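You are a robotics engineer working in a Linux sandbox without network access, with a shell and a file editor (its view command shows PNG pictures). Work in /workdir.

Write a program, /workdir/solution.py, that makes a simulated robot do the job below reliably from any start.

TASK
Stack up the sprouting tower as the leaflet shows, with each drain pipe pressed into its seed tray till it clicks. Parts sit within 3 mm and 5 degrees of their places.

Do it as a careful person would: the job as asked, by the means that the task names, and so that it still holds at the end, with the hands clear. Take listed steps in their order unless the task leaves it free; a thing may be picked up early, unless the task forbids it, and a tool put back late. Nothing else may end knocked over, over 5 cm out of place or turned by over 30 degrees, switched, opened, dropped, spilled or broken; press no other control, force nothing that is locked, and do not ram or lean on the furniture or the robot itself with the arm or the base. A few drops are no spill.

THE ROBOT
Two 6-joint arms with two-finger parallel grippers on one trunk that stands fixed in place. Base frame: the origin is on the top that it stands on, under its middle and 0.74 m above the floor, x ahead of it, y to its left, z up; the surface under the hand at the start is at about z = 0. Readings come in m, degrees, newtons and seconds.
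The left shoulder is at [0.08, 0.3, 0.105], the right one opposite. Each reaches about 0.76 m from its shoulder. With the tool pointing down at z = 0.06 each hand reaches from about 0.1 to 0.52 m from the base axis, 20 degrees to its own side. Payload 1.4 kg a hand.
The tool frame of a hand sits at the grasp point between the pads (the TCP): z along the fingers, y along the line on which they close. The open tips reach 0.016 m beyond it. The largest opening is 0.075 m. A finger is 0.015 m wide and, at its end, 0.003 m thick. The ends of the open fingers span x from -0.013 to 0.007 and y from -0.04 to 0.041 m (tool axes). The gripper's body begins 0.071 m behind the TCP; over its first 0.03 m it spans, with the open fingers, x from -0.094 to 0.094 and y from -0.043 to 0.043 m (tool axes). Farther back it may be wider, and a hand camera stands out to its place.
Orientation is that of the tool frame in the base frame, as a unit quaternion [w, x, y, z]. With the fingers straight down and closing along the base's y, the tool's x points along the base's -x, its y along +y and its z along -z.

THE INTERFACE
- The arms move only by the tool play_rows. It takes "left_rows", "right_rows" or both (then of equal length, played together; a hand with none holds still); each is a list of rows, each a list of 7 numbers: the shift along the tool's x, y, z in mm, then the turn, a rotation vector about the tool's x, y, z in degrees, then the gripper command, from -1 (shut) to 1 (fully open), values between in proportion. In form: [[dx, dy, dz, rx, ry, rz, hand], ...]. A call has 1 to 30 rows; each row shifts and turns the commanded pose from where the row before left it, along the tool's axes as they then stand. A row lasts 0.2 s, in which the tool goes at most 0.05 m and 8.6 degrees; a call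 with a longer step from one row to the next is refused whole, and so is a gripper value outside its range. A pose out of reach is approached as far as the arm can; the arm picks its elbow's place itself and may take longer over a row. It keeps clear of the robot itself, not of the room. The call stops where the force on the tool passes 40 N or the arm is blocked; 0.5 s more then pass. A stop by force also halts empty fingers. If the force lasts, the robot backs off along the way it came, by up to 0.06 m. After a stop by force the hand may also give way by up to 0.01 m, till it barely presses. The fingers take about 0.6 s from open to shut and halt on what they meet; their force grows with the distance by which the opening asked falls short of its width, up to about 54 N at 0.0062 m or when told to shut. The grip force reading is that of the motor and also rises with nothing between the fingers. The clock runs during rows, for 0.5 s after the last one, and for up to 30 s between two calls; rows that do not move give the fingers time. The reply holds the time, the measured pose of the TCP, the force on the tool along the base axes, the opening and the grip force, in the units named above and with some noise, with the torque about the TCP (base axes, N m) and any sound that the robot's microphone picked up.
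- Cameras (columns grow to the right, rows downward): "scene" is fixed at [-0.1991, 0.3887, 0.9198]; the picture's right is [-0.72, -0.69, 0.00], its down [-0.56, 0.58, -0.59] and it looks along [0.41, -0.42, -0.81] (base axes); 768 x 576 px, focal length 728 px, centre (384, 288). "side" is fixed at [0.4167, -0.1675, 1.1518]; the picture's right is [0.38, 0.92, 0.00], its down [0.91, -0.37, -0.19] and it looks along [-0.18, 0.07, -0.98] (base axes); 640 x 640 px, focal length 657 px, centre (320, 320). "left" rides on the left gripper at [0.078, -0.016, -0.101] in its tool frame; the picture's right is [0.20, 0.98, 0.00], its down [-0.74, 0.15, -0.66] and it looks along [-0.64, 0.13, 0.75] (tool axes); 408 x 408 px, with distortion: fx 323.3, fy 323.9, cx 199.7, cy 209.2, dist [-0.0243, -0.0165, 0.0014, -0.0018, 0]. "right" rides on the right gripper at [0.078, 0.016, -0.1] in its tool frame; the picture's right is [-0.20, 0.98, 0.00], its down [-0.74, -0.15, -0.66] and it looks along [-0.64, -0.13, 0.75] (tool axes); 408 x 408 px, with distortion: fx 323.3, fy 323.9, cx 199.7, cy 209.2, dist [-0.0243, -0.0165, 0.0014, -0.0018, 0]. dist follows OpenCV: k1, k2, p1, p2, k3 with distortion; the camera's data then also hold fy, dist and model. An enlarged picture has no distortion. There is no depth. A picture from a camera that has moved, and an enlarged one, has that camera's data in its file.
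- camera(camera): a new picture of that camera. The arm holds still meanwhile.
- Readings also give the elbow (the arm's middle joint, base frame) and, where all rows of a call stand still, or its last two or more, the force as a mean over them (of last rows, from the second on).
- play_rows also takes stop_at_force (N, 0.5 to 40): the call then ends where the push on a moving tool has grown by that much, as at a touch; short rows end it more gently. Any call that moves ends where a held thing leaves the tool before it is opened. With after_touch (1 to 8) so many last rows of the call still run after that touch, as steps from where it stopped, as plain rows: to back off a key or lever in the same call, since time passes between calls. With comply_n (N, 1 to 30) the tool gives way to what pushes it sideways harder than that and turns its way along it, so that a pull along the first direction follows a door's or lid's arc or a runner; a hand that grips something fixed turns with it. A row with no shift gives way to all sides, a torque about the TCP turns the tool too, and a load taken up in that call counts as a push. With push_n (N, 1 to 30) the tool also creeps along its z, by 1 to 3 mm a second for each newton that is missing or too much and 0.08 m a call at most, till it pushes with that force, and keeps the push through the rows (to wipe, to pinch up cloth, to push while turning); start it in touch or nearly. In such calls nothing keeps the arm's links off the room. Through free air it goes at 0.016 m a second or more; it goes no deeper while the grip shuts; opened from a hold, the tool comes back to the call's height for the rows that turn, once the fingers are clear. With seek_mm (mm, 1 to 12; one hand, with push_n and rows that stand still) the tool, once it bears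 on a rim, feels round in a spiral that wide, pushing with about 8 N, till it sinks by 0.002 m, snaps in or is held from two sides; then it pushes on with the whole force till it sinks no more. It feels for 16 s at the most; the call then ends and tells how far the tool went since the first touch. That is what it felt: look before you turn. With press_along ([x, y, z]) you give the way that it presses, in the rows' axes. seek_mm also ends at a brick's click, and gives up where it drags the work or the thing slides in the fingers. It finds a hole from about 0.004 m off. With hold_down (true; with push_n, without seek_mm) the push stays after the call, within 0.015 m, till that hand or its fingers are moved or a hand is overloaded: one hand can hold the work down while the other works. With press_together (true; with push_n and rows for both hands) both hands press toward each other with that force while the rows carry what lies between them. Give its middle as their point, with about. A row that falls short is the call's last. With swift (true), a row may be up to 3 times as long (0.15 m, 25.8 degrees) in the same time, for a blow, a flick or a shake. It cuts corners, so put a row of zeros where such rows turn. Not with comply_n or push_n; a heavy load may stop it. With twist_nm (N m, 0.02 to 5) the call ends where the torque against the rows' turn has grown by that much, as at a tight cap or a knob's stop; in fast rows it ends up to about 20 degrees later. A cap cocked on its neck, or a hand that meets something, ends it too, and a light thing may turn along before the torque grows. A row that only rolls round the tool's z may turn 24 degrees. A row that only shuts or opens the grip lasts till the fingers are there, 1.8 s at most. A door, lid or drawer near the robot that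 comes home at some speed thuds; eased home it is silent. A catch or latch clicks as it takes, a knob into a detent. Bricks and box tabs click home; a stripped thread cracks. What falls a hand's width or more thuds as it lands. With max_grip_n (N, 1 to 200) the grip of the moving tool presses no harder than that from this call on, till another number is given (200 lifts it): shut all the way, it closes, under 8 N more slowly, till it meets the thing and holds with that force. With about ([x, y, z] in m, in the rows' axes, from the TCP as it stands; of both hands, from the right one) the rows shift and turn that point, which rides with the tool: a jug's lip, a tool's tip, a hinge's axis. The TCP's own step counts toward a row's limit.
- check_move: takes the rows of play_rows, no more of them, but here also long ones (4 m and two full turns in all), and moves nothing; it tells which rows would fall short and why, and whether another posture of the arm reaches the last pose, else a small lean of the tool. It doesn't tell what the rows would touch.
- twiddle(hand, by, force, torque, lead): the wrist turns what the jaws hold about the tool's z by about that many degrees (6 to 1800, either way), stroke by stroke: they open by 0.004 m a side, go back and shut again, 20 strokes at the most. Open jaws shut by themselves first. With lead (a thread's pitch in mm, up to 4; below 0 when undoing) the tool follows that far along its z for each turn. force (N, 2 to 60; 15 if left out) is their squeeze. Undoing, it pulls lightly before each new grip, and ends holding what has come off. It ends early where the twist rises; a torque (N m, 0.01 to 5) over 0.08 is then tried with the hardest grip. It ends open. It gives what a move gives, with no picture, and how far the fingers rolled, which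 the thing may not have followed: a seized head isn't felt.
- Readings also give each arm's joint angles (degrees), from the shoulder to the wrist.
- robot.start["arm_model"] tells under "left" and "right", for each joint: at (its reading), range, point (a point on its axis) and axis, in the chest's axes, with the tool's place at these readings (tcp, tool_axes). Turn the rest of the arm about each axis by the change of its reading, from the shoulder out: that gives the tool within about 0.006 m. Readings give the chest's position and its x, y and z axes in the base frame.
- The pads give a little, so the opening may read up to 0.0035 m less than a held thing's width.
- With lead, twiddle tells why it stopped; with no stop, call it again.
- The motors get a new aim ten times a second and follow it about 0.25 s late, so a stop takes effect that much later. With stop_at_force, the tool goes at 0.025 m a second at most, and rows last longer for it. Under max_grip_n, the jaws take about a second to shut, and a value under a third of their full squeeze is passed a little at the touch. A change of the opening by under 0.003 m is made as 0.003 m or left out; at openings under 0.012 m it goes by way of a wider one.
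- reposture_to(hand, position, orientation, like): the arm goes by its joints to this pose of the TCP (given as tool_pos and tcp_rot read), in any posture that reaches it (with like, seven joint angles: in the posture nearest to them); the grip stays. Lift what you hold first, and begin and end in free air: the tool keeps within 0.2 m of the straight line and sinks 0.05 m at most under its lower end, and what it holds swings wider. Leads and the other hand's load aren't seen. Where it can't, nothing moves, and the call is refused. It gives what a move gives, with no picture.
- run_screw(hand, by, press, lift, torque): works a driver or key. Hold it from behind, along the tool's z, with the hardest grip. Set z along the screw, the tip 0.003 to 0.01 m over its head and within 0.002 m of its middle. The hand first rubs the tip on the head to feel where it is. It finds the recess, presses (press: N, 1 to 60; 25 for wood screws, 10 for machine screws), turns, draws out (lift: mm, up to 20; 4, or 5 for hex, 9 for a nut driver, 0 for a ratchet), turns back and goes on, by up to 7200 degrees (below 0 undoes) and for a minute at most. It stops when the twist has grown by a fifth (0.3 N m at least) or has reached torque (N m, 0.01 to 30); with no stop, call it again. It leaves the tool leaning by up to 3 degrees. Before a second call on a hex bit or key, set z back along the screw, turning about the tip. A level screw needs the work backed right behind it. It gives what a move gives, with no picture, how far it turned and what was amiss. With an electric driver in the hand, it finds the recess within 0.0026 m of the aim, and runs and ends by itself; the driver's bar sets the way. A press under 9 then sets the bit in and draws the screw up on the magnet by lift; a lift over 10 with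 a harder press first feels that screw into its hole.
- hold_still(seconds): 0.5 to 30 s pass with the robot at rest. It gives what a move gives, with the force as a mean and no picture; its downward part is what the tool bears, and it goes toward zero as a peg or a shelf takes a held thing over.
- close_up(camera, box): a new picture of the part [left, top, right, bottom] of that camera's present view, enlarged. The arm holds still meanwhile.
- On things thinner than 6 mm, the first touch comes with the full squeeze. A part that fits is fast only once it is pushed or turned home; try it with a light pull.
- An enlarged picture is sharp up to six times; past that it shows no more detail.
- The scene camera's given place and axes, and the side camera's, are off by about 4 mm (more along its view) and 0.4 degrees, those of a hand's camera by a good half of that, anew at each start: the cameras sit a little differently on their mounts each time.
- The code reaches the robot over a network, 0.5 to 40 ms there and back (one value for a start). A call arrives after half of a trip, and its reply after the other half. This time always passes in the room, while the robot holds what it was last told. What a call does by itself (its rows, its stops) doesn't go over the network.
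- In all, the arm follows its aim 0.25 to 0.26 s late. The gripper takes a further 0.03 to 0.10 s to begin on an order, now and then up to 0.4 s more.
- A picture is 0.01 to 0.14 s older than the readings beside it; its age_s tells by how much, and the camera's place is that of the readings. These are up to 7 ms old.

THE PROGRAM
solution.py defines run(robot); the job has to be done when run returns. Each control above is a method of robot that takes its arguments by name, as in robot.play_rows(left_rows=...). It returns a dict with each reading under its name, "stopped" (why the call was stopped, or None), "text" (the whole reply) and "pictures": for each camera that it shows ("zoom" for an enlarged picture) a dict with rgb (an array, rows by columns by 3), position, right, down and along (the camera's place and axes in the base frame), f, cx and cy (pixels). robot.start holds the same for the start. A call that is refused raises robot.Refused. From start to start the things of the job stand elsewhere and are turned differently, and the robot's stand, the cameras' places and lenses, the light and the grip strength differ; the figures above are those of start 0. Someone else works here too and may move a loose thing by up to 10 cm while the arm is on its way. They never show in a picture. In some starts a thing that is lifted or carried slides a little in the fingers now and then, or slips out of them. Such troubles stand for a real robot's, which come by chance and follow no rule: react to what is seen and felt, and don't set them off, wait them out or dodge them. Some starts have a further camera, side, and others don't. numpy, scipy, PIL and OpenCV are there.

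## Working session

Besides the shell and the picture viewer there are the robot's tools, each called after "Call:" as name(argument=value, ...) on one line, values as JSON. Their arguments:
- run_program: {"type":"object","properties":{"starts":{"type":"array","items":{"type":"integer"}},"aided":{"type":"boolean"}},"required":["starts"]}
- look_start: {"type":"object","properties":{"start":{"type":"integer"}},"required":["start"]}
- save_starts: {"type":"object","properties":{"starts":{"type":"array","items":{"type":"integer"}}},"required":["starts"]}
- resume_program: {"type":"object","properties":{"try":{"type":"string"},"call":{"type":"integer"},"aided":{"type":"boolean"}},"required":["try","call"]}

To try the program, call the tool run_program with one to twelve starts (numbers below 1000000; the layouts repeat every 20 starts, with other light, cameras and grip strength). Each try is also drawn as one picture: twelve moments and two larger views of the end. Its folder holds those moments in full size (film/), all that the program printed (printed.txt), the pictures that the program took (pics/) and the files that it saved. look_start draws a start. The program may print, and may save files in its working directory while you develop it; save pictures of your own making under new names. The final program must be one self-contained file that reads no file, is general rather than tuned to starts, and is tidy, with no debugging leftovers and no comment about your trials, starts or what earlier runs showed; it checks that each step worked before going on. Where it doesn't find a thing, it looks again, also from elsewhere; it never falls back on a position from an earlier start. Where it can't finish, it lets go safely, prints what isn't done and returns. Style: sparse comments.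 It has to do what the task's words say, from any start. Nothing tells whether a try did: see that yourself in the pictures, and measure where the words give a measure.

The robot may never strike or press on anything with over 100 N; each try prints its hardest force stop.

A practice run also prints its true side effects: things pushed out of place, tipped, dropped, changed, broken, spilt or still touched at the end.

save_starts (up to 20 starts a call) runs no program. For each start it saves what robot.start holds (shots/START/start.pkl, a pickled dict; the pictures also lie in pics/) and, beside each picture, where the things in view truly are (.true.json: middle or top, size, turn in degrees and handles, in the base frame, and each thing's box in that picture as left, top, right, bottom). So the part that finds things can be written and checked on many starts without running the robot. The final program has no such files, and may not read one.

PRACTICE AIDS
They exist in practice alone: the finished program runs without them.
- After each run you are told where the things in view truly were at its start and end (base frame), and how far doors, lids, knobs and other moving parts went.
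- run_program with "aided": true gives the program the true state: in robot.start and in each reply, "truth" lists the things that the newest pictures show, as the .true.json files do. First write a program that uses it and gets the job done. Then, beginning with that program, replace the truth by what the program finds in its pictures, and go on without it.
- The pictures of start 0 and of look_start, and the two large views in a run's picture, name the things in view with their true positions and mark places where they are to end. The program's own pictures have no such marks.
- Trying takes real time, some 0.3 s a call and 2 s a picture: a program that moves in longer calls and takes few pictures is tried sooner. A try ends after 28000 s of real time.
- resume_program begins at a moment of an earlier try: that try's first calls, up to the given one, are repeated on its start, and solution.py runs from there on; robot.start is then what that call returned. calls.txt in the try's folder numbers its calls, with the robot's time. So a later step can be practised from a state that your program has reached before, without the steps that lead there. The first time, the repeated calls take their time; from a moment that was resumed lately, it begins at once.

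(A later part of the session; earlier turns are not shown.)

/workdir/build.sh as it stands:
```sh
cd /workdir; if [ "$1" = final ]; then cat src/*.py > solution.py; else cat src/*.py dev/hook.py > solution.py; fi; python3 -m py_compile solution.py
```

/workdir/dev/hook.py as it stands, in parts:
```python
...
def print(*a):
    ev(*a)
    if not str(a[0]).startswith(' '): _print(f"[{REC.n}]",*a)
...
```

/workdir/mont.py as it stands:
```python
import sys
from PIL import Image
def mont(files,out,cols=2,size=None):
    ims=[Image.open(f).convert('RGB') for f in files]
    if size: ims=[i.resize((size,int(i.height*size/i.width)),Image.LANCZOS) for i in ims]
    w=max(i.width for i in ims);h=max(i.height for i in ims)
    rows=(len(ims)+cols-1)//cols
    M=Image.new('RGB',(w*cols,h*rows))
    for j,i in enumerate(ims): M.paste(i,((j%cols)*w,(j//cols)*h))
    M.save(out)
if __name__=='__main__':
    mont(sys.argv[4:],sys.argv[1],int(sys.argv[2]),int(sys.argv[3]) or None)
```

```bash
cd /workdir && rm -f resume.txt && sh build.sh && cat dev/load.py dev/t12.py
```

```text
import glob
for _f in sorted(glob.glob('/workdir/src/[a-y]_*.py'))+['/workdir/dev/rec.py','/workdir/dev/draw.py','/workdir/dev/plot.py']: exec(compile(open(_f).read(),_f,'exec'))
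exec(open('dev/load.py').read())
import json,glob,sys
NAMES={'seed tray':TRAY,'seed mesh':MESH,'siphon bell':BELL,'sprouter lid':LID,'drain pipe':PIPE,'sprouter basin':BASIN}
def truth(k):
    th={}
    for f in glob.glob(f'shots/{k%20}/pics/*.true.json'):
        for t in json.load(open(f))['things']: th[(t['name'],tuple(t['centre']))]=t
    return list(th.values())
if __name__=='__main__':
  ims=[]
  for k in S7:
    L=[e for e in logof(f'007_start{k}') if e['call']=='close_up' and e['tag'][0] in ('scene','side')]
    hid=arm_solids('left',L[0]['tag'][1],0.075,0.008)+arm_solids('right',L[0]['tag'][2],0.075,0.008)
    V=[View(e['r']['pictures']['zoom'],camera_pose(e['r']['pictures']['zoom']),hid) for e in L]
    for v in (V[0],V[-1]):
        t=time.time();free=open_mask(v,hid)
        T,q=find_plate(v,LEAFLET_FACE,'white',free,np.array([0.35,-0.35]),np.array([0.65,0.1]))
        B,qb=find_plate(v,BOARD_FACE,'dark',free,np.array([0.2,-0.08]),np.array([0.48,0.28]))
        C,qc=find_plate(v,BOARD_FACE,'dark',free,np.array([0.2,-0.56]),np.array([0.48,-0.2]))
        print(k,*[f'{X[:2,3]} {bearing(X[:3,0]):.0f} q{qq:.2f} |' for X,qq in ((T,q),(B,qb),(C,qc))],[(t['centre'][:2],t['yaw']) for t in truth(k) if 'board' in t['name']],round(time.time()-t,1))
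```

Call:
run_program(starts=[26,20])

```text
start 26: the program ran to its end; ended at 287 s after 329 calls; force stops 0; side effects: sprout mesh0 is still touched; picture: runs/008_start26/film.png
truly, at the start (base frame, m): sprouter basin middle [0.295, -0.127, 0.023], turned -82.0 degrees; seed tray middle [0.299, 0.228, 0.032], turned -111.0 degrees; seed mesh middle [0.437, -0.303, 0.017], turned -90.0 degrees; siphon bell middle [0.239, 0.092, 0.022], turned -157.0 degrees; seed tray middle [0.496, 0.225, 0.029], turned 162.0 degrees; seed mesh middle [0.477, -0.459, 0.017], turned 145.0 degrees; siphon bell middle [0.26, 0.043, 0.022], turned -90.0 degrees; seed tray middle [0.437, 0.043, 0.032], turned -90.0 degrees; seed mesh middle [0.278, -0.513, 0.017], turned -47.0 degrees; siphon bell middle [0.26, -0.001, 0.022], turned -90.0 degrees; sprouter lid middle [0.283, -0.344, 0.024], turned -106.0 degrees; drain pipe middle [0.32, 0.087, 0.022], turned -90.0 degrees; drain pipe middle [0.32, 0.043, 0.022], turned -90.0 degrees; drain pipe middle [0.351, -0.009, 0.015], turned -32.0 degrees; sprouting tower mesh board middle [0.365, -0.375, 0.004], turned -90.0 degrees; sprouting tower tray board middle [0.365, 0.115, 0.009], turned -90.0 degrees
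truly, at the end (base frame, m): sprouter basin middle [0.295, -0.127, 0.023], turned -82.0 degrees; seed tray middle [0.296, -0.128, 0.062], turned -151.0 degrees; seed mesh middle [0.139, -0.51, 0.177], turned -159.0 degrees; siphon bell middle [0.239, 0.092, 0.022], turned -157.0 degrees; seed tray middle [0.496, 0.225, 0.029], turned 162.0 degrees; seed mesh middle [0.477, -0.459, 0.017], turned 145.0 degrees; siphon bell middle [0.26, 0.043, 0.022], turned -90.0 degrees; seed tray middle [0.437, 0.043, 0.032], turned -90.0 degrees; seed mesh middle [0.278, -0.513, 0.017], turned -47.0 degrees; siphon bell middle [0.26, -0.001, 0.022], turned -90.0 degrees; sprouter lid middle [0.283, -0.344, 0.024], turned -106.0 degrees; drain pipe middle [0.32, 0.087, 0.022], turned -90.0 degrees; drain pipe middle [0.264, -0.146, 0.058], turned 101.0 degrees; drain pipe middle [0.351, -0.009, 0.016], turned -32.0 degrees; berry jam jar middle [0.179, 0.535, 0.022], turned -81.0 degrees; sprouting tower mesh board middle [0.365, -0.375, 0.004], turned -90.0 degrees
[300] the mesh did not go down to its seat; trying again
[312] the mesh did not go down to its seat; trying again
[326] the mesh did not go down to its seat; trying again
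[327] Not done: the mesh
cpu 56

start 20: the program ran to its end; ended at 138 s after 137 calls; force stops 0; side effects: sprout tray2 is still touched; picture: runs/008_start20/film.png
truly, at the start (base frame, m): sprouter basin middle [0.261, -0.133, 0.023], turned -29.0 degrees; seed tray middle [0.245, 0.259, 0.031], turned 52.0 degrees; seed mesh middle [0.387, -0.303, 0.017], turned -90.0 degrees; siphon bell middle [0.191, 0.123, 0.022], turned -147.0 degrees; seed tray middle [0.452, 0.25, 0.029], turned 93.0 degrees; seed mesh middle [0.382, -0.492, 0.017], turned -115.0 degrees; siphon bell middle [0.214, 0.073, 0.022], turned -138.0 degrees; seed tray middle [0.387, 0.043, 0.032], turned -90.0 degrees; seed mesh middle [0.172, -0.484, 0.016], turned -130.0 degrees; siphon bell middle [0.434, 0.133, 0.022], turned 91.0 degrees; sprouter lid middle [0.243, -0.303, 0.024], turned -90.0 degrees; drain pipe middle [0.21, 0.029, 0.015], turned -40.0 degrees; drain pipe middle [0.356, 0.153, 0.015], turned -44.0 degrees; drain pipe middle [0.306, 0.014, 0.015], turned -38.0 degrees; sprouting tower mesh board middle [0.315, -0.375, 0.004], turned -90.0 degrees; sprouting tower tray board middle [0.315, 0.115, 0.009], turned -90.0 degrees
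truly, at the end (base frame, m): sprouter basin middle [0.261, -0.133, 0.023], turned -29.0 degrees; seed tray middle [0.245, 0.259, 0.031], turned 52.0 degrees; seed mesh middle [0.387, -0.303, 0.017], turned -90.0 degrees; siphon bell middle [0.191, 0.123, 0.022], turned -147.0 degrees; seed tray middle [0.452, 0.25, 0.029], turned 93.0 degrees; seed mesh middle [0.382, -0.492, 0.017], turned -115.0 degrees; siphon bell middle [0.214, 0.073, 0.022], turned -138.0 degrees; seed tray middle [0.187, -0.491, 0.164], turned 171.0 degrees; seed mesh middle [0.172, -0.484, 0.016], turned -130.0 degrees; siphon bell middle [0.434, 0.133, 0.022], turned 91.0 degrees; sprouter lid middle [0.243, -0.303, 0.024], turned -90.0 degrees; drain pipe middle [0.21, 0.029, 0.015], turned -40.0 degrees; drain pipe middle [0.356, 0.153, 0.015], turned -44.0 degrees; drain pipe middle [0.306, 0.014, 0.015], turned -38.0 degrees; apple jelly jar middle [-0.035, 0.615, 0.022], turned -99.0 degrees; pepper relish jar middle [0.047, 0.535, 0.022], turned -99.0 degrees
[109] the tower is not where it was; trying again
[121] the tower is not where it was; trying again
[134] the tower is not where it was; trying again
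[135] Not done: the tray
cpu 23
```

```bash
cd /workdir && cut -c1-220 runs/008_start26/events.txt | head -150
```

```text
[2 1s] > calibrate left
[2 1s] > travel left [ 12.    -11.885 104.24   82.644   0.      0.   ]
[5 5s] > travel left [ 55.    -11.885 104.24   82.644   0.      0.   ]
[7 8s] > travel left [ 75.    -11.885 104.24   82.644  -0.     -0.   ]
[9 11s] > travel left [  0.    -11.885 104.24   82.644   0.     -0.   ]
[11 16s] > travel left [90.    11.819 77.484 65.697  0.    -0.   ]
[13 23s] > calibrate right
[13 23s] > travel right [-12.    -11.885 104.24   82.644  -0.     -0.   ]
[16 27s] > travel right [-55.    -11.885 104.24   82.644  -0.     -0.   ]
[19 30s] > travel right [-75.    -11.885 104.24   82.644   0.      0.   ]
[21 33s] > travel right [-70.    -18.033 104.538  73.495  -0.     -0.   ]
[57 34s] > survey
[103 34s] > travel left [-35.    -14.378 106.348  85.03   -0.     -0.   ]
[117 76s] > travel left [90.    11.819 77.484 65.697  0.    -0.   ]
[119 88s] > travel right [-15.    -14.378 106.348  85.03    0.      0.   ]
[129 93s] < survey None cpu 24.2
[129 93s] MAP (lid@[ 0.275 -0.351  0.024]/0,99 mesh@[ 0.468 -0.468  0.017]/0,-49 mesh@[ 0.273 -0.527  0.016]/7,-83 tray@[0.29  0.219 0.032]/0,-172 tray@[0.395 0.044 0.029]/4,-33 bell@[0.233 0.086 0.022]/3,138 bell@[0.231
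[129 93s] CHECKPOINT add 129
[129 93s] > survey (tray)
[142 93s] < survey None cpu 5.4
[142 93s] > choose tray
[142 93s] < choose (tray@[0.29  0.219 0.032]/0,-172 left hold7) cpu 0.2
[142 93s] > travel right [-70.    -18.033 104.538  73.495  -0.     -0.   ]
[144 106s] > travel left [ -1.288 -18.285 125.467  52.677   0.463   1.202]
[146 113s] > sight left tray@[0.295 0.239 0.032]/0,-172
[147 113s] < sight tray@[0.29  0.23  0.023]/4,-7 cpu 0.2
[148 114s] > close_in left tray@[0.29  0.23  0.023]/4,-7
[150 116s]      fit close_in tray 0.70 n209 d0.50 moved [1.4 0.2 2.7] 0.2
[153 118s]      fit close_in tray 0.68 n210 d0.48 moved [ 1.3  0.5 -0.3] 0.1
[155 119s]      fit close_in tray 0.71 n191 d0.41 moved [ 1.6  0.3 -0. ] 0.4
[157 120s]      fit close_in tray 0.69 n188 d0.41 moved [-0.  -0.  -0.1] 0.1
[160 123s]      fit check_load tray 0.66 n168 d0.44 moved [-2.3  0.7 -0.1] 0.5
[160 123s] CHECKPOINT place 160
[160 123s] > place left
[160 123s] > travel left [-55.499  36.011  61.831  61.927   2.393   5.051]
[162 128s]      fit check_load tray 0.71 n174 d0.45 moved [-0.3  0.3 -2.2] 0.5
[162 128s]      fit sight_seat basin 0.76 n106 d5.12 moved [10.2 16.8  0.9] 3.2
[162 128s]      fit sight_seat basin 0.76 n106 d1.45 moved [-0.  0.  0.] 0.1
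[164 129s]      fit check_load tray 0.75 n174 d0.44 moved [ 0. -0.  0.] 0.1
[164 129s]      fit sight_seat basin 0.70 n65 d1.95 moved [1.8 1.2 0.6] 0.3
[164 129s]      fit sight_seat basin 0.69 n67 d1.48 moved [ 0.1 -0.   0.1] 0.1
[164 129s]    align 3.9 11.8 0.6
[171 134s]      fit check_load tray 0.73 n173 d0.46 moved [ 0.1 -0.1 -0.1] 0.0
[171 134s]      fit sight_seat basin 0.60 n51 d1.99 moved [-2.1 -1.5 -0.5] 0.9
[171 134s]      fit sight_seat basin 0.62 n51 d1.50 moved [-0.1  0.  -0.1] 0.3
[171 134s]    align 2.4 3.8 1.5
[177 138s]      fit check_load tray 0.65 n173 d0.53 moved [-0.1  0.1  0.1] 0.1
[177 138s]      fit sight_seat basin 0.74 n51 d1.96 moved [ 1.  -0.5  0.8] 0.3
[177 138s]      fit sight_seat basin 0.72 n51 d1.49 moved [ 0.1 -0.   0.1] 0.0
[177 138s]    align 2.5 -1.3 0.9
[183 142s]      fit check_load tray 0.71 n173 d0.45 moved [ 0.1 -0.2 -0.2] 0.1
[183 142s]      fit sight_seat basin 0.62 n64 d1.96 moved [0.6 0.4 0.3] 0.6
[183 142s]      fit sight_seat basin 0.62 n64 d1.48 moved [-0.1  0.1 -0. ] 0.2
[183 142s]    align 1.7 1.5 0.4
[189 145s]      fit check_load tray 0.74 n174 d0.45 moved [-0.   0.1  0.1] 0.1
[189 145s]      fit sight_seat basin 0.64 n60 d1.97 moved [-0.1  0.5 -0.2] 0.0
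[189 145s]      fit sight_seat basin 0.64 n60 d1.48 moved [-0.1  0.1 -0. ] 0.1
[189 145s]    align 0.7 4.6 0.7
[191 147s]      fit check_load tray 0.72 n173 d0.45 moved [-0.2  0.1  0.6] 0.4
[191 147s]      fit sight_seat basin 0.72 n51 d1.48 moved [-0.9 -0.3 -0.3] 0.5
[191 147s]      fit sight_seat basin 0.73 n51 d1.48 moved [-0.1  0.  -0. ] 0.0
[191 147s]    seated 1.8 2.6 0.6
[194 150s] MAP (lid@[ 0.275 -0.351  0.024]/0,99 tray@[0.489 0.217 0.033]/6,33 tray@[0.431 0.035 0.032]/0,124 mesh@[ 0.468 -0.468  0.017]/0,-49 mesh@[ 0.273 -0.527  0.016]/7,-83 mesh@[ 0.429 -0.311  0.018]/0,-45 bell@[0.2
[194 150s] CHECKPOINT add 194
[194 150s] > survey (pipe)
[201 150s] > choose pipe
[201 150s] < choose (pipe@[0.316 0.034 0.02 ]/3,-38 right hold1) cpu 0.3
[201 150s] > travel left [90.    11.819 77.484 65.697  0.    -0.   ]
[204 164s] > travel right [ 50.453  35.451  67.06   66.735   0.909 -10.779]
[206 172s] > sight right pipe@[0.323 0.04  0.02 ]/3,-38
[208 172s]      fit sight pipe 0.63 n176 d0.44 moved [-0. -0.  0.] 0.0
[208 172s] < sight pipe@[0.32  0.045 0.023]/2,180 cpu 0.4
[208 172s] > travel right [54.458 34.994 66.796 69.603  6.593 45.19 ]
[210 177s] > close_in right pipe@[0.32  0.045 0.023]/2,180
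[212 178s]      fit close_in pipe 0.63 n182 d0.39 moved [1.7 0.8 0.4] 0.4
[218 182s]      fit close_in pipe 0.57 n192 d0.34 moved [ 1.8 -1.7  0.6] 0.3
[221 185s]      fit close_in pipe 0.53 n187 d0.32 moved [-1.1  0.8 -0.5] 0.3
[224 186s]      fit close_in pipe 0.55 n201 d0.30 moved [ 0.3 -0.3 -0.6] 0.1
[227 190s]      fit check_load pipe 0.60 n79 d0.85 moved [ 1.1 -0.3 -0.4] 1.7
[227 190s] CHECKPOINT place 227
[227 190s] > place right
[227 190s] > travel right [36.309  0.961 99.279 66.911 -0.034 -6.465]
[230 194s]      fit check_load pipe 0.62 n78 d0.95 moved [0.  0.1 0. ] 0.3
[230 194s]      fit sight_seat tray 0.60 n317 d0.36 moved [ 6.1 -4.7 -4.2] 1.4
[230 194s]      fit sight_seat tray 0.63 n465 d0.26 moved [ 0.1 -0.1 -0.1] 0.1
[233 196s]      fit check_load pipe 0.51 n78 d0.69 moved [ 0.2 -0.1 -0.3] 1.1
[233 196s]      fit check_load pipe 0.56 n64 d0.97 moved [ 7.6  2.3 -6.1] 1.0
[233 196s]      fit check_load pipe 0.56 n66 d0.69 moved [ 0.2  0.1 -0.2] 0.2
[233 196s]      fit check_load pipe 0.56 n67 d0.96 moved [ 8.1  2.5 -6.6] 1.0
[233 196s]      fit check_load pipe 0.56 n67 d0.69 moved [ 0.1  0.  -0.1] 0.0
[233 196s]      fit sight_seat tray 0.56 n301 d0.21 moved [-1.2  0.8 -0.4] 0.2
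[233 196s]      fit sight_seat tray 0.52 n366 d0.20 moved [ 0.1 -0.   0.1] 0.1
[233 196s]    align 9.0 3.1 0.4
[239 199s]      fit check_load pipe 0.58 n66 d0.74 moved [ 0.1  0.4 -0.3] 1.1
[239 199s]      fit sight_seat tray 0.58 n285 d0.22 moved [-1.   1.6  0.2] 0.4
[239 199s]      fit sight_seat tray 0.55 n340 d0.22 moved [ 0.  -0.1  0. ] 0.1
[239 199s]    align 1.7 3.5 1.6
[244 202s]      fit check_load pipe 0.57 n66 d0.74 moved [-0.  0.  0.] 0.2
[244 202s]      fit sight_seat tray 0.59 n280 d0.23 moved [0.1 1.  0. ] 0.2
[244 202s]      fit sight_seat tray 0.54 n329 d0.22 moved [-0.  0. -0.] 0.1
[244 202s]    align 2.0 3.5 0.5
[249 204s]      fit check_load pipe 0.56 n66 d0.74 moved [ 0.1  0.  -0.1] 0.1
[249 204s]      fit sight_seat tray 0.59 n284 d0.23 moved [-0.  -0.3  0.1] 0.2
[249 204s]      fit sight_seat tray 0.56 n336 d0.22 moved [ 0. -0.  0.] 0.1
[249 204s]    align 0.2 3.5 1.1
[251 207s]    press 3 [ 0.  -0.6 -0.1] [-0.2  0.   0.1  0.1  0.1  0.1] [0.7, 1.1, 7.5] False
[252 208s]    press 6 [ 0.2 -1.5 -0.3] [-0.3  0.   0.1  0.1  0.1  0.1] [0.7, 1.1, 10.5] False
[253 209s]    press 9 [-0.  -1.5 -0.5] [-0.3  0.   0.1  0.1  0.1  0.1] [-0.2, 0.8, 13.5] False
[254 210s]    press 12 [-0.2 -1.7 -0.9] [-0.3  0.1  0.1  0.1  0.1  0.1] [0.9, 0.8, 16.1] False
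[255 211s]    press 15 [-0.7 -1.4 -1.2] [-0.2  0.1  0.1  0.2  0.1  0.1] [-0.1, -1.2, 18.6] False
[256 213s]    press 18 [-0.9 -2.  -1.7] [-0.2  0.1  0.2  0.1  0.1  0.1] [0.7, 1.3, 21.7] False
[257 214s]    press 21 [-2.9 -2.9 -3.5] [-0.1  0.3  0.5  0.2  0.1  0.1] [1.0, 0.8, 23.4] False
[258 215s]    press 24 [-3.4 -3.7 -5.8] [-0.3  0.7  0.5  0.3  0.1  0.2] [0.9, 0.4, 24.6] False
[259 216s]    press 27 [-3.3 -3.9 -6.1] [-0.3  0.8  0.6  0.2  0.1  0.2] [0.6, 1.9, 28.5] False
[260 217s]    press 30 [-3.8 -4.2 -6.3] [-0.3  0.8  0.6  0.3  0.1  0.2] [0.3, 1.0, 29.4] False
[263 218s]      fit check_load pipe 0.69 n46 d0.70 moved [-0.  0.  0.] 0.2
[263 218s]      fit sight_seat tray 0.58 n248 d0.21 moved [-0.2 -0.8 -0.5] 0.2
[263 218s]      fit sight_seat tray 0.56 n267 d0.21 moved [ 0. -0. -0.] 0.0
[263 218s]    seated 0.6 0.6 0.4
[266 223s] MAP (lid@[ 0.275 -0.351  0.024]/0,99 tray@[0.489 0.217 0.033]/6,33 tray@[0.431 0.035 0.032]/0,124 mesh@[ 0.468 -0.468  0.017]/0,-49 mesh@[ 0.273 -0.527  0.016]/7,-83 mesh@[ 0.429 -0.311  0.018]/0,-45 bell@[0.2
[266 223s] CHECKPOINT add 266
[266 223s] > survey (mesh)
[276 223s] < survey None cpu 3.8
[276 223s] > choose mesh
[276 223s] < choose (mesh@[ 0.429 -0.311  0.018]/0,-45 right hold2) cpu 0.1
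[277 228s] > travel right [-0.983 24.447 84.813 61.028  0.445  0.921]
[278 231s] > sight right mesh@[ 0.44  -0.306  0.017]/0,-45
[279 231s] < sight mesh@[ 0.438 -0.306  0.016]/1,83 cpu 0.2
[280 232s] > close_in right mesh@[ 0.438 -0.306  0.016]/1,83
[282 233s]      fit close_in mesh 0.74 n228 d0.20 moved [0.2 1.9 0.4] 0.3
[284 234s]      fit close_in mesh 0.74 n225 d0.19 moved [-0.2  0.2 -0.2] 0.1
[287 237s]      fit close_in mesh 0.73 n217 d0.18 moved [-0.3  0.1 -0.5] 0.3
[290 240s]      fit check_load mesh 0.71 n198 d0.21 moved [ 0.5 -1.7  0.1] 0.2
[290 240s] CHECKPOINT place 290
[290 240s] > place right
[290 240s] > travel right [36.075  4.011 98.461 67.599  0.59   3.862]
[292 244s]      fit check_load mesh 0.73 n198 d0.24 moved [-0.   0.1  0. ] 0.2
[292 244s]      fit sight_seat tray 0.46 n145 d0.89 moved [0.1 3.  1.6] 1.5
[292 244s]      fit sight_seat tray 0.46 n145 d0.75 moved [ 0. -0.  0.] 0.1
[294 245s]      fit check_load mesh 0.73 n198 d0.25 moved [-0. -0.  0.] 0.1
[294 245s]      fit sight_seat tray 0.42 n149 d0.75 moved [ 0.2 -0.5 -0.4] 0.4
[294 245s]      fit sight_seat tray 0.42 n149 d0.71 moved [-0.  -0.  -0.1] 0.1
[294 245s]    align 1.1 9.5 0.4
[298 247s]      fit check_load mesh 0.73 n198 d0.25 moved [-0.  0. -0.] 0.1
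[298 247s]      fit sight_seat tray 0.45 n159 d0.55 moved [-0.1  0.5  0.4] 0.2
[298 247s]      fit sight_seat tray 0.45 n159 d0.54 moved [0. 0. 0.] 0.1
[298 247s]    align 0.6 4.3 0.2
[300 251s]      fit check_load mesh 0.70 n125 d0.42 moved [ 0.1 -0.2 -0.4] 9.6
[300 251s]      fit sight_seat tray 0.45 n253 d0.19 moved [-0.4 -0.1 -1.1] 0.3
[300 251s]      fit sight_seat tray 0.45 n253 d0.19 moved [-0.  0. -0.] 0.0
```

View /workdir/runs/008_start26/film.png

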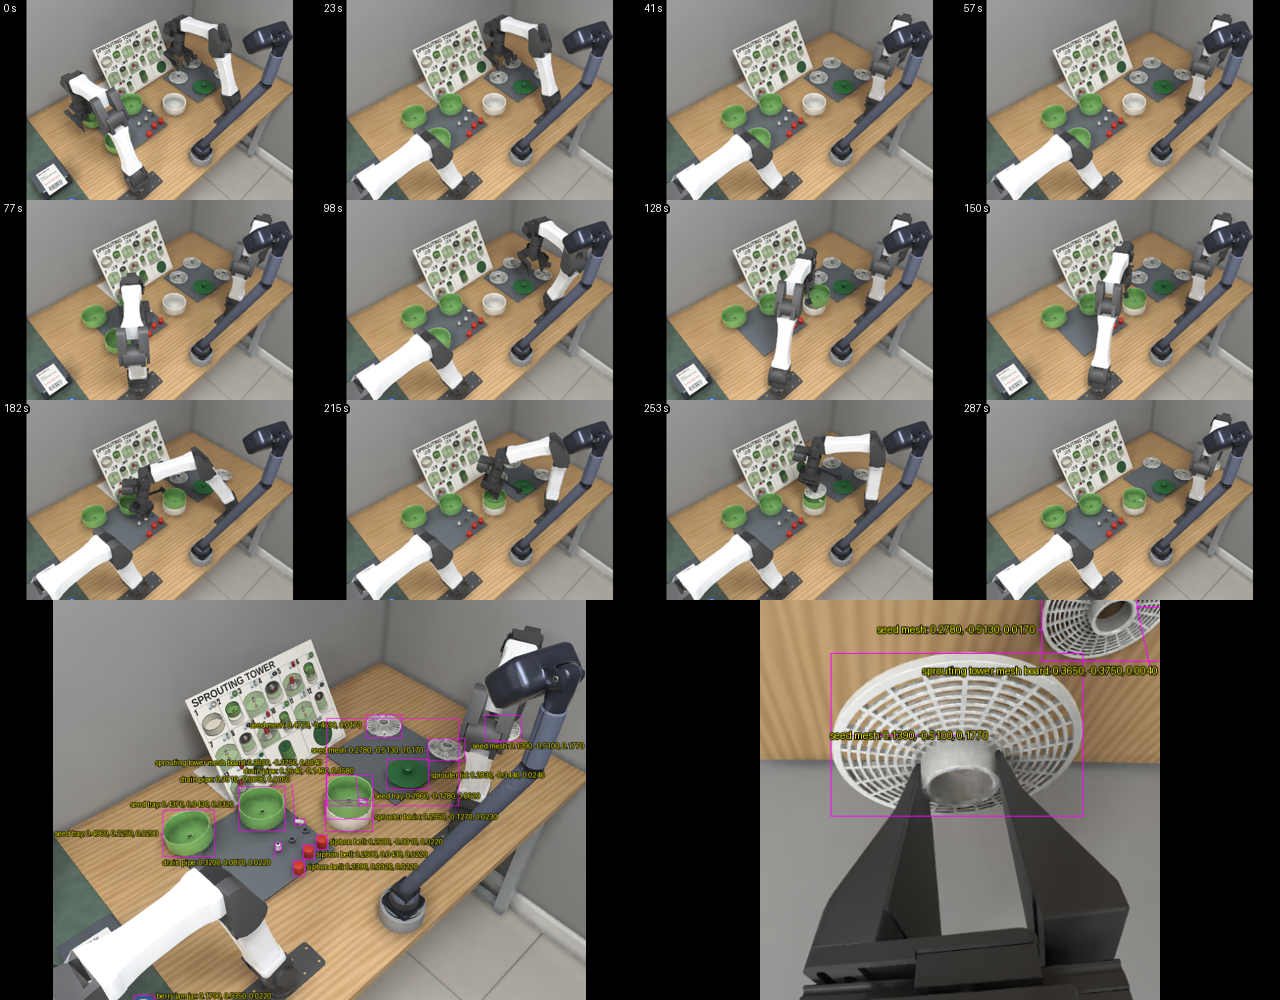

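```bash
cd /workdir && ls runs/008_start26/fit | tr '\n' ' '; ls runs/008_start26/pics | wc -l; ls runs/008_start26/pics | tail -3; cd runs/008_start26/fit && python3 /workdir/mont.py /tmp/m.png 4 400 0224_pipe.jpg 0227_pipe.jpg 0230_pipe.jpg 0233_pipe.jpg 0239_pipe.jpg 0249_pipe.jpg 0263_pipe.jpg 0263_tray.jpg 0162_basin.jpg 0171_basin.jpg 0191_basin.jpg 0298_tray.jpg
```

```text
0025_lid.jpg 0025_tray.jpg 0026_lid.jpg 0026_tray.jpg 0027_lid.jpg 0027_tray.jpg 0028_lid.jpg 0028_tray.jpg 0029_basin.jpg 0029_mesh.jpg 0030_basin.jpg 0030_mesh.jpg 0031_basin.jpg 0031_mesh.jpg 0032_basin.jpg 0032_mesh.jpg 0033_basin.jpg 0033_mesh.jpg 0034_basin.jpg 0034_mesh.jpg 0035_bell.jpg 0036_bell.jpg 0037_bell.jpg 0038_pipe.jpg 0039_pipe.jpg 0040_pipe.jpg 0041_pipe.jpg 0042_pipe.jpg 0043_pipe.jpg 0046_lid.jpg 0046_tray.jpg 0047_basin.jpg 0047_mesh.jpg 0048_basin.jpg 0048_mesh.jpg 0049_basin.jpg 0049_mesh.jpg 0050_basin.jpg 0050_mesh.jpg 0051_basin.jpg 0051_mesh.jpg 0052_pipe.jpg 0053_pipe.jpg 0054_pipe.jpg 0055_pipe.jpg 0056_pipe.jpg 0057_pipe.jpg 0059_lid.jpg 0059_tray.jpg 0060_basin.jpg 0060_mesh.jpg 0061_basin.jpg 0061_mesh.jpg 0062_basin.jpg 0062_mesh.jpg 0063_basin.jpg 0063_mesh.jpg 0064_pipe.jpg 0065_pipe.jpg 0066_pipe.jpg 0067_pipe.jpg 0068_pipe.jpg 0069_pipe.jpg 0071_basin.jpg 0071_mesh.jpg 0072_basin.jpg 0072_mesh.jpg 0073_basin.jpg 0073_mesh.jpg 0074_basin.jpg 0074_mesh.jpg 0075_pipe.jpg 0076_pipe.jpg 0077_pipe.jpg 0078_pipe.jpg 0079_pipe.jpg 0080_pipe.jpg 0082_lid.jpg 0082_tray.jpg 0083_basin.jpg 0083_mesh.jpg 0084_basin.jpg 0084_mesh.jpg 0085_basin.jpg 0085_mesh.jpg 0086_basin.jpg 0086_mesh.jpg 0087_pipe.jpg 0088_pipe.jpg 0089_pipe.jpg 0090_pipe.jpg 0091_pipe.jpg 0092_pipe.jpg 0094_basin.jpg 0094_mesh.jpg 0095_basin.jpg 0095_mesh.jpg 0096_basin.jpg 0096_mesh.jpg 0097_basin.jpg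 0097_mesh.jpg 0098_pipe.jpg 0099_pipe.jpg 0100_pipe.jpg 0101_pipe.jpg 0102_pipe.jpg 0103_pipe.jpg 0107_lid.jpg 0107_tray.jpg 0108_basin.jpg 0108_mesh.jpg 0109_basin.jpg 0109_mesh.jpg 0110_bell.jpg 0111_bell.jpg 0112_pipe.jpg 0113_pipe.jpg 0114_pipe.jpg 0115_pipe.jpg 0116_pipe.jpg 0117_pipe.jpg 0122_basin.jpg 0122_mesh.jpg 0123_basin.jpg 0123_mesh.jpg 0124_pipe.jpg 0125_pipe.jpg 0126_pipe.jpg 0127_pipe.jpg 0128_pipe.jpg 0129_pipe.jpg 0131_lid.jpg 0131_tray.jpg 0132_basin.jpg 0132_mesh.jpg 0133_basin.jpg 0133_mesh.jpg 0134_basin.jpg 0134_mesh.jpg 0135_bell.jpg 0136_bell.jpg 0137_pipe.jpg 0138_pipe.jpg 0139_pipe.jpg 0140_pipe.jpg 0141_pipe.jpg 0142_pipe.jpg 0147_tray.jpg 0150_tray.jpg 0153_tray.jpg 0155_tray.jpg 0157_tray.jpg 0160_tray.jpg 0162_basin.jpg 0162_tray.jpg 0164_basin.jpg 0164_tray.jpg 0171_basin.jpg 0171_tray.jpg 0177_basin.jpg 0177_tray.jpg 0183_basin.jpg 0183_tray.jpg 0189_basin.jpg 0189_tray.jpg 0191_basin.jpg 0191_tray.jpg 0196_pipe.jpg 0197_pipe.jpg 0198_pipe.jpg 0199_pipe.jpg 0200_pipe.jpg 0201_pipe.jpg 0208_pipe.jpg 0212_pipe.jpg 0218_pipe.jpg 0221_pipe.jpg 0224_pipe.jpg 0227_pipe.jpg 0229_tray.jpg 0230_pipe.jpg 0230_tray.jpg 0232_tray.jpg 0233_pipe.jpg 0233_tray.jpg 0238_tray.jpg 0239_pipe.jpg 0239_tray.jpg 0243_tray.jpg 0244_pipe.jpg 0244_tray.jpg 0248_tray.jpg 0249_pipe.jpg 0249_tray.jpg 0262_tray.jpg 0263_pipe.jpg 0263_tray.jpg 0268_basin.jpg 0268_mesh.jpg 0269_basin.jpg 0269_mesh.jpg 0270_bell.jpg 0271_pipe.jpg 0272_pipe.jpg 0273_pipe.jpg 0274_pipe.jpg 0275_pipe.jpg 0276_pipe.jpg 0279_mesh.jpg 0282_mesh.jpg 0284_mesh.jpg 0287_mesh.jpg 0290_mesh.jpg 0292_mesh.jpg 0292_tray.jpg 0294_mesh.jpg 0294_tray.jpg 0298_mesh.jpg 0298_tray.jpg 0300_mesh.jpg 0300_tray.jpg 0303_mesh.jpg 0303_tray.jpg 0305_mesh.jpg 0305_tray.jpg 0310_mesh.jpg 0310_tray.jpg 0312_mesh.jpg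 0312_tray.jpg 0315_mesh.jpg 0315_tray.jpg 0317_mesh.jpg 0317_tray.jpg 0324_mesh.jpg 0324_tray.jpg 0326_mesh.jpg 0326_tray.jpg 396
356_zoom.png
358_zoom.json
358_zoom.png
```

View /tmp/m.png

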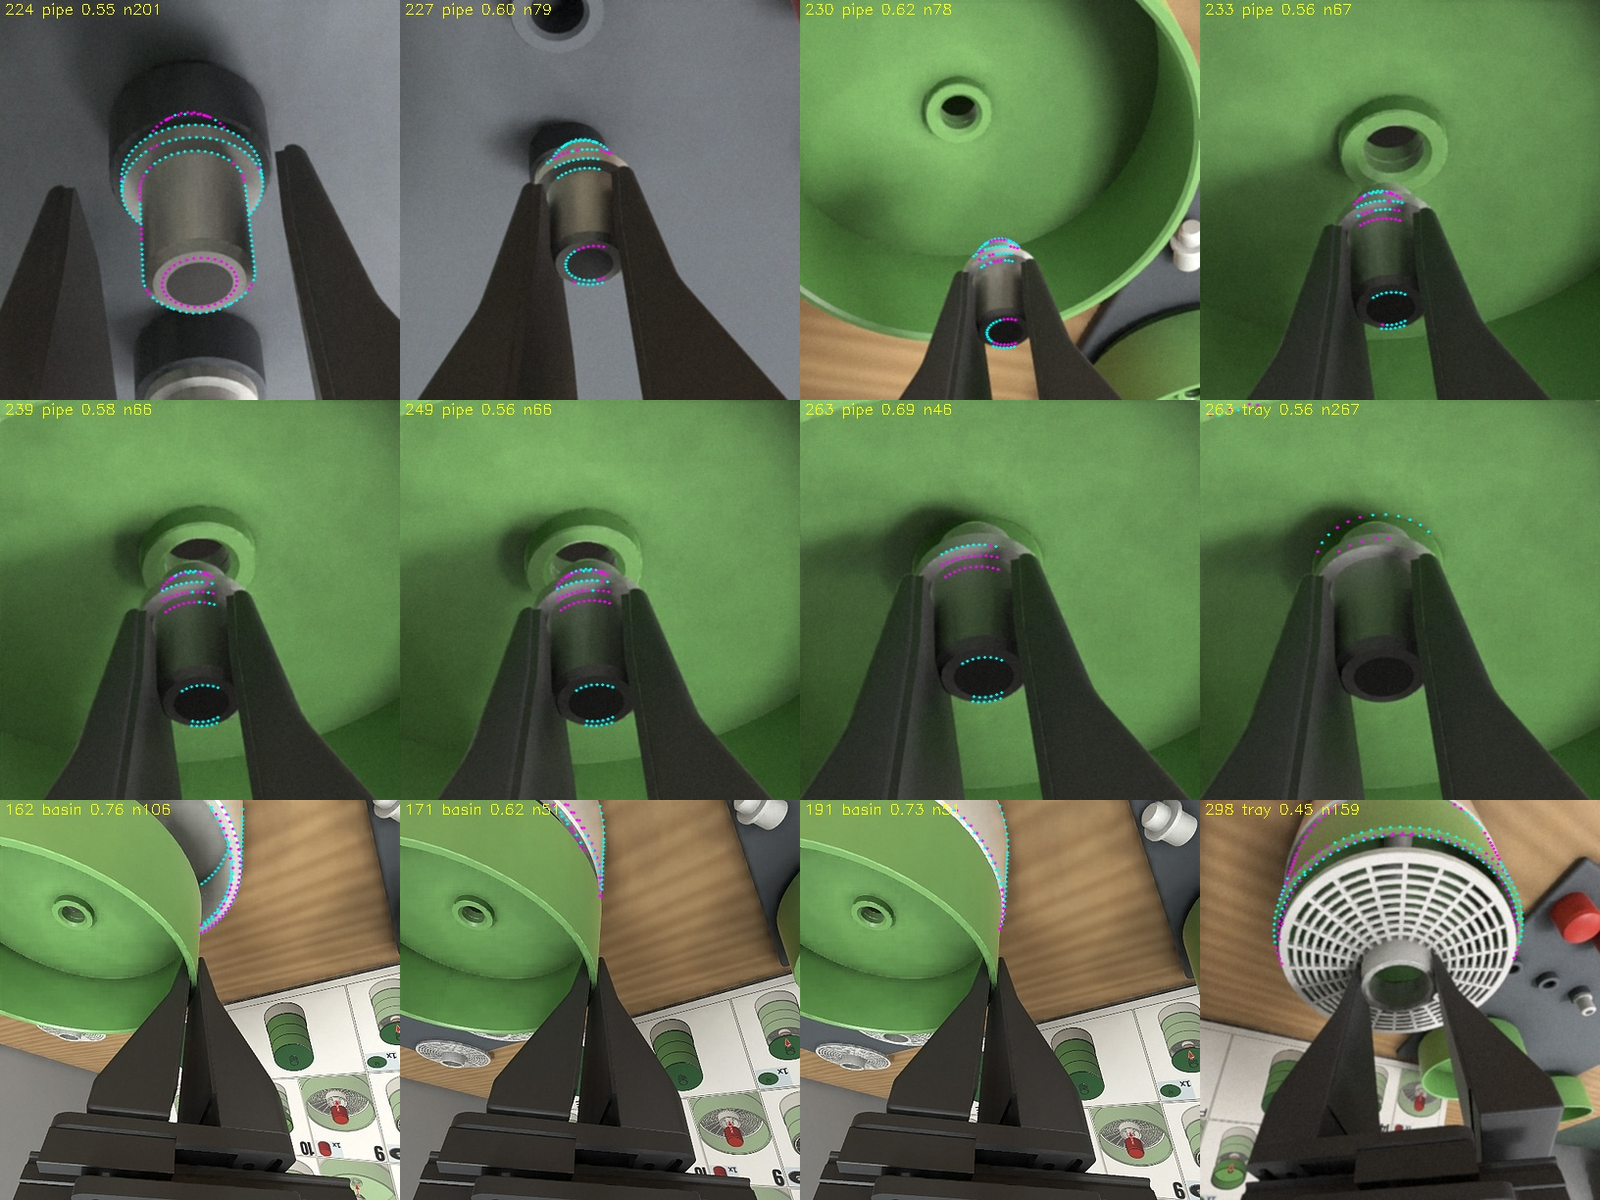

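```bash
cd /workdir && sed -n '222,232p' runs/008_start26/calls.txt | cut -c1-200; ls runs/008_start26/pics | sed -n '1,14p' | tr '\n' ' '; cat runs/008_start26/pics/358_zoom.json; python3 - <<'E'
import pickle
L=pickle.load(open('runs/008_start26/log.pkl','rb'))
e=[e for e in L if e['n']==225][0]; print(e['r']['text']); print(e['args'])
E
cat dev/draw.py dev/rec.py; cat dev/dims.py | head -60; grep -v "^\[[0-9]* [0-9]*s\] MAP" runs/008_start20/events.txt | cut -c1-200 | sed -n '14,50p'
```

```text
222 185.5 s play_rows
223 186.2 s play_rows
224 186.2 s close_up
225 187.2 s play_rows
226 189.5 s play_rows
227 189.5 s close_up
228 193.8 s play_rows
229 193.8 s close_up
230 193.8 s close_up
231 195.8 s play_rows
232 195.8 s close_up
000_left.json 000_left.png 000_right.json 000_right.png 000_scene.json 000_scene.png 000_side.json 000_side.png 001_zoom.json 001_zoom.png 004_zoom.json 004_zoom.png 005_zoom.json 005_zoom.png {"position": [0.2004, -0.1899, 0.1473], "right": [-0.4873, 0.8713, 0.0575], "down": [0.4138, 0.1725, 0.8939], "along": [0.769, 0.4595, -0.4445], "f": 311.5, "cx": 198.3, "cy": 210.2, "age_s": 0.034}time_s: 187.2
left_tool_pos: [0.0608, 0.6798, 0.1888]
left_tcp_rot: [-0.156, 0.691, -0.69, -0.15]
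left_ft_force: [1.1, 4.7, 2.1]
left_mean force: [0.79, 4.51, 2.01]
left_torque: [-0.06, 0.06, 0.11]
left_grip_width: 0.0218
left_gripper_force: 0.0
left_joint angles: [-90.1, 11.7, 0.0, 77.9, 65.4, 89.4, 0.1]
left_elbow: [0.0598, 0.3729, 0.3638]
right_tool_pos: [0.323, 0.0416, 0.0409]
right_tcp_rot: [-0.069, 0.762, -0.64, -0.07]
right_ft_force: [-4.0, -3.6, 1.9]
right_mean force: [-3.4, -3.79, 0.54]
right_torque: [0.03, -0.05, 0.02]
right_grip_width: 0.0105
right_gripper_force: 52.6
right_joint angles: [53.7, 36.1, 0.0, 75.0, 60.4, 82.5, -45.8]
right_elbow: [0.164, -0.158, 0.3179]
right joints allow a turn about the tool's z of: [170.0, -70.0]
chest position: [0.0, -0.0002, 0.1049]
chest axes: [[1.0, 0.0, 0.0], [0.0, 1.0, 0.0], [0.0, 0.0, 1.0]]
{'right_rows': [[0.0, 0.0, 0.0, 0.0, 0.0, 0.0, -1.0]]}
def draw(view,bodies,scale=2,im=None):
    if im is None: im=cv2.resize(view.rgb[:,:,::-1].astype(np.uint8),None,fx=scale,fy=scale,interpolation=cv2.INTER_CUBIC)
    for n,b in enumerate(bodies):
        e=Edges(b,[view],[o for o in bodies if o is not b],3,420)
        if not e.n: continue
        like=(e.strength*np.exp(-0.5*(e.at/0.8)**2)).max(1)
        for u,l,w in zip(e.uv,like,e.weight):
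            cv2.circle(im,(int(u[0]*scale*16-8),int(u[1]*scale*16-8)),14,(255,0,255) if l<0.3 else (255,255,0) if w>=1 else (255,60,0),-1,cv2.LINE_AA,4)
        cv2.putText(im,f"{b.shape.name} {getattr(b,'score',0):.2f}",(4,14+14*n),0,0.45,(0,255,255),1)
    return im
def grid(ims,cols,out):
    h=max(i.shape[0] for i in ims);w=max(i.shape[1] for i in ims)
    M=np.zeros((h*((len(ims)+cols-1)//cols),w*cols,3),np.uint8)
    for j,i in enumerate(ims): M[j//cols*h:j//cols*h+i.shape[0],j%cols*w:j%cols*w+i.shape[1]]=i
    cv2.imwrite(out,M)
def logof(run): return pickle.load(open(f'/workdir/runs/{run}/log.pkl','rb'))
def bgr(e,size=None):
    im=np.ascontiguousarray(e['r']['pictures']['zoom']['rgb'][:,:,::-1])
    return im if size is None else cv2.resize(im,(size,size*im.shape[0]//im.shape[1]),interpolation=cv2.INTER_AREA)
S7=[21,24,25,26,27,30,31,34,35,37]
import time, os, pickle
np.set_printoptions(precision=3,suppress=True,linewidth=170)
LOG=[]
class Rec:
    def __init__(s,robot): s._r=robot; s.start=robot.start; s.Refused=robot.Refused; s.n=0; s.tag=None
    def __getattr__(s,name):
        f=getattr(s._r,name)
        def call(**k):
            s.n+=1
            r=f(**k)
            LOG.append(dict(n=s.n,tag=s.tag,call=name,args=k,r=r))
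            return r
        return call
def save(): pickle.dump(LOG,open('log.pkl','wb'))
exec(open('dev/load.py').read())
import json,sys
from PIL import Image
def rd(r,side):
    w,x,y,z=r[side+'_tcp_rot']; return pose(Rotation.from_quat([x,y,z,w]).as_matrix(),r[side+'_tool_pos'])
def fileview(f):
    p=json.load(open(f+'.json'));p['rgb']=np.array(Image.open(f+'.png').convert('RGB'));return View(p,camera_pose(p))
M={
'tray':(lambda rf,hf,cf,ri,ci,co,zf,rb,zb,rh,ch:Shape('tray','green',[(rh,0),(rf-cf,0,0.1),(rf,cf,0.1),(rf,hf),(58,hf),(58,48-co,0.2),(58-co,48,0.3),(ri+ci,48,0.3),(ri,48-ci,0.2),(ri,zf),(rb,zf,0.1),(rb,zb,0.4),(rh+ch,zb,0.4),(rh,zb-ch,0.4)]),dict(rf=54.3,hf=8,cf=1.5,ri=55,ci=0.8,co=0.3,zf=9,rb=9,zb=13,rh=5,ch=0.5)),
'lid':(lambda rf,hf,cf,t,zc,rk,ck:Shape('lid','dark green',[(0,hf),(rf-3,hf),(rf-3,0),(rf-cf,0,0.1),(rf,cf,0.1),(rf,hf),(58,hf,0.2),(58,hf+t,0.2),(rk,zc,0.2),(rk,32-ck,0.4),(rk-ck,32,0.4),(0,32)]),dict(rf=54.3,hf=8,cf=1.5,t=3,zc=14,rk=11.5,ck=1.5)),
'basin':(lambda ri,ci,co,cb,zf:Shape('basin','white',[(0,0),(60-cb,0),(60,cb),(60,46-co,0.2),(60-co,46,0.3),(ri+ci,46,0.3),(ri,46-ci,0.3),(ri,zf,0.1),(0,zf)]),dict(ri=55,ci=1.2,co=0.3,cb=0.7,zf=3)),
'mesh':(lambda R,t,ro,ri,c:Shape('mesh','white',[(ri,0),(R,0,0.2),(R,t,0.2),(ro,t),(ro,18,0.3),(ri+c,18,0.3),(ri,18-c,0.3)]),dict(R=53.5,t=5,ro=17,ri=14,c=0.8)),
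'bell':(lambda cr,cz,cb:Shape('bell','red',[(0,25),(11,25),(11,0,0.6),(13-cb,0,0.3),(13,cb),(13,27-cz,0.3),(13-cr,27,0.3),(0,27)]),dict(cr=1.5,cz=2.5,cb=0.4)),
'pipe':(lambda rp,cp,cz,hp,tf,rt,ct:Shape('pipe','white',[(0,0),(rp-cp,0,0.4),(rp,cz,0.4),(rp,hp,0.2),(8,hp,0.5),(8,hp+tf,0.5),(rt,hp+tf,0.2),(rt,23-ct),(rt-ct,23),(4,23,0.7),(4,12),(0,12)]),dict(rp=4.8,cp=1.4,cz=1.4,hp=7,tf=2,rt=6,ct=0.6)),
}
L5=[e for e in pickle.load(open('runs/005_start0/log.pkl','rb')) if 'pic' in e]
def h5(i,side): e=L5[i];return View(e['pic'],camera_pose(e['pic']),[Hand(rd(e['r'],side),0.075,0.004)])
L6=pickle.load(open('runs/006_start0/log.pkl','rb'))
S6=[]
for e in L6:
    if 'time_s' in e['r']: last=e['r']
    if e['tag']: p=e['r']['pictures']['zoom'];k='left' if e['tag'][0]=='tray' else 'right';S6.append((View(p,camera_pose(p),[Hand(rd(last,k),last[k+'_grip_width'],0.005)]),e['tag'][1]))
Z=lambda i:fileview(f'runs/002_start0/pics/00{i}_zoom')
def up(c,h): return pose(np.eye(3),np.array(c)-[0,0,h/2])
def ly(c,yaw): return body_at(PIPE,c,rot(UP,yaw-60)@rot([0,1,0],98)@UP,0.0115).T
D={'tray':[(h5(20,'left'),up([0.387,0.043,0.032],.048)),(Z(8),up([0.387,0.043,0.032],.048)),S6[4]],
'lid':[(h5(24,'right'),up([0.243,-0.303,0.024],.032)),(Z(7),up([0.243,-0.303,0.024],.032)),S6[0],S6[1]],
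'basin':[(h5(26,'right'),up([0.261,-0.133,0.023],.046)),(Z(9),up([0.261,-0.133,0.023],.046))],
'mesh':[(h5(22,'right'),up([0.387,-0.303,0.017],.018)),(Z(7),up([0.387,-0.303,0.017],.018)),S6[2],S6[3]],
'bell':[(h5(18,'left'),up([0.214,0.073,0.0215],.027)),(Z(6),up([0.214,0.073,0.0215],.027)),(Z(6),up([0.191,0.123,0.0215],.027))],
'pipe':[(h5(12,'left'),ly([0.356,0.153,0.015],-44)),(h5(14,'left'),ly([0.356,0.153,0.015],-44))]}
from scipy.optimize import minimize
for name in sys.argv[1:]:
    mk,p0=M[name];keys=list(p0);x=np.array([p0[k] for k in keys],float)
    B=[max([fit(fit(Body(mk(*x),T),[v],s,4),[v],0.002,2) for s in (0.004,0.008,0.012)],key=lambda b:b.score) for v,T in D[name]]
    def ev(x):
        sh=mk(*x);out=[]
        for (v,_),b in zip(D[name],B):
            bb=Body(sh,b.T);e=Edges(bb,[v],[],5,500);sc,xx,H=e.polish(np.zeros(5),np.diag([1e4]*3+[100]*2),np.zeros(5));nb=nudged(bb,xx)
            nb.score=(e.weight*(e.strength*np.exp(-0.5*((e.at-(e.J@xx)[:,None])/1.1)**2)).max(1)).sum()/e.weight.sum();out.append(nb)
        return np.mean([b.score for b in out]),out
    best,B=ev(x)
    for st in (1.0,0.5,0.5,0.25,0.25,0.12):
        for i in range(len(x)):
            for d in (st,-st,2*st,-2*st):
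                y=x.copy();y[i]+=d
                if y[i]<0.1: continue
                s,b=ev(y)
                if s>best+1e-3: best,B,x=s,b,y
    print(name,round(best,3),dict(zip(keys,np.round(x,2).tolist())),[round(b.score,2) for b in B])
    ims=[]
    for (v,_),b in zip(D[name],B):
        im=draw(v,[b],2);u=v.project(hull(b,0.003))*2;a=np.maximum(u.min(0),0).astype(int);c=u.max(0).astype(int);im=im[a[1]:c[1],a[0]:c[0]]
        ims.append(cv2.resize(im,None,fx=min(1,760/im.shape[1]),fy=min(1,760/im.shape[1]),interpolation=cv2.INTER_AREA))
    grid(ims,2,f'/tmp/d_{name}.png')
[56 54s] > survey
[69 54s] < survey None cpu 5.0
[69 54s] CHECKPOINT add 69
[69 54s] > survey (tray)
[80 54s] < survey None cpu 4.1
[80 54s] > choose tray
[80 54s] < choose (tray@[0.369 0.045 0.033]/1,-10 right hold6) cpu 0.3
[81 77s] > travel right [40.943 32.862 67.698 59.776  0.065 -1.025]
[83 85s] > sight right tray@[0.369 0.045 0.033]/1,-10
[84 85s] < sight tray@[0.385 0.044 0.034]/1,-98 cpu 0.2
[85 86s] > close_in right tray@[0.385 0.044 0.034]/1,-98
[87 88s]      fit close_in tray 0.58 n228 d0.60 moved [ 1.6 -2.7  0.5] 0.2
[90 90s]      fit close_in tray 0.54 n228 d0.54 moved [-0.4 -0.   0.6] 0.1
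[94 94s]      fit close_in tray 0.55 n201 d0.47 moved [-1.4  0.8 -1. ] 0.0
[96 94s]      fit close_in tray 0.55 n200 d0.46 moved [-0.6  0.1 -0.3] 0.3
[99 98s]      fit check_load tray 0.57 n191 d0.51 moved [-0.4 -1.7  0.2] 0.3
[99 98s] CHECKPOINT place 99
[99 98s] > place right
[99 98s] > travel right [ 29.028 -13.827 115.998  58.114  -0.196   1.11 ]
[101 102s]      fit check_load tray 0.59 n190 d0.45 moved [-0.  -0.   0.1] 0.0
[101 102s]      fit sight_seat basin 0.44 n77 d7.28 moved [ 0.5 -4.6 -5.1] 0.8
[101 102s]      fit sight_seat basin 0.44 n77 d1.49 moved [ 0.  -0.  -0.1] 0.1
[103 103s]      fit check_load tray 0.58 n191 d0.48 moved [ 0.   0.1 -0.1] 0.1
[103 103s]      fit sight_seat basin 0.36 n60 d1.97 moved [0.3 0.1 0. ] 0.0
[103 103s]      fit sight_seat basin 0.35 n60 d1.49 moved [ 0.1  0.  -0. ] 0.0
[103 103s]    align 2.8 5.5 1.2
[107 106s]      fit check_load tray 0.57 n191 d0.48 moved [ 0.   0.  -0.1] 0.0
[107 106s]      fit sight_seat basin 0.37 n68 d1.96 moved [0.3 0.1 0.1] 0.3
[107 106s]      fit sight_seat basin 0.38 n68 d1.48 moved [ 0.1  0.1 -0. ] 0.2
[107 106s]    align 0.9 5.0 0.7
[109 108s]      fit check_load tray 0.63 n185 d0.47 moved [-0.2  0.   0.8] 0.6
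[109 108s]      fit sight_seat basin 0.20 n53 d1.49 moved [-0.2  0.1 -0.1] 0.6
[109 108s]      fit sight_seat basin 0.21 n53 d1.49 moved [-0.  -0.  -0.1] 0.3
[109 108s] the tower is not where it was; trying again
[109 108s] > back_off
[110 110s] CHECKPOINT place 110
[110 110s] > place right
```

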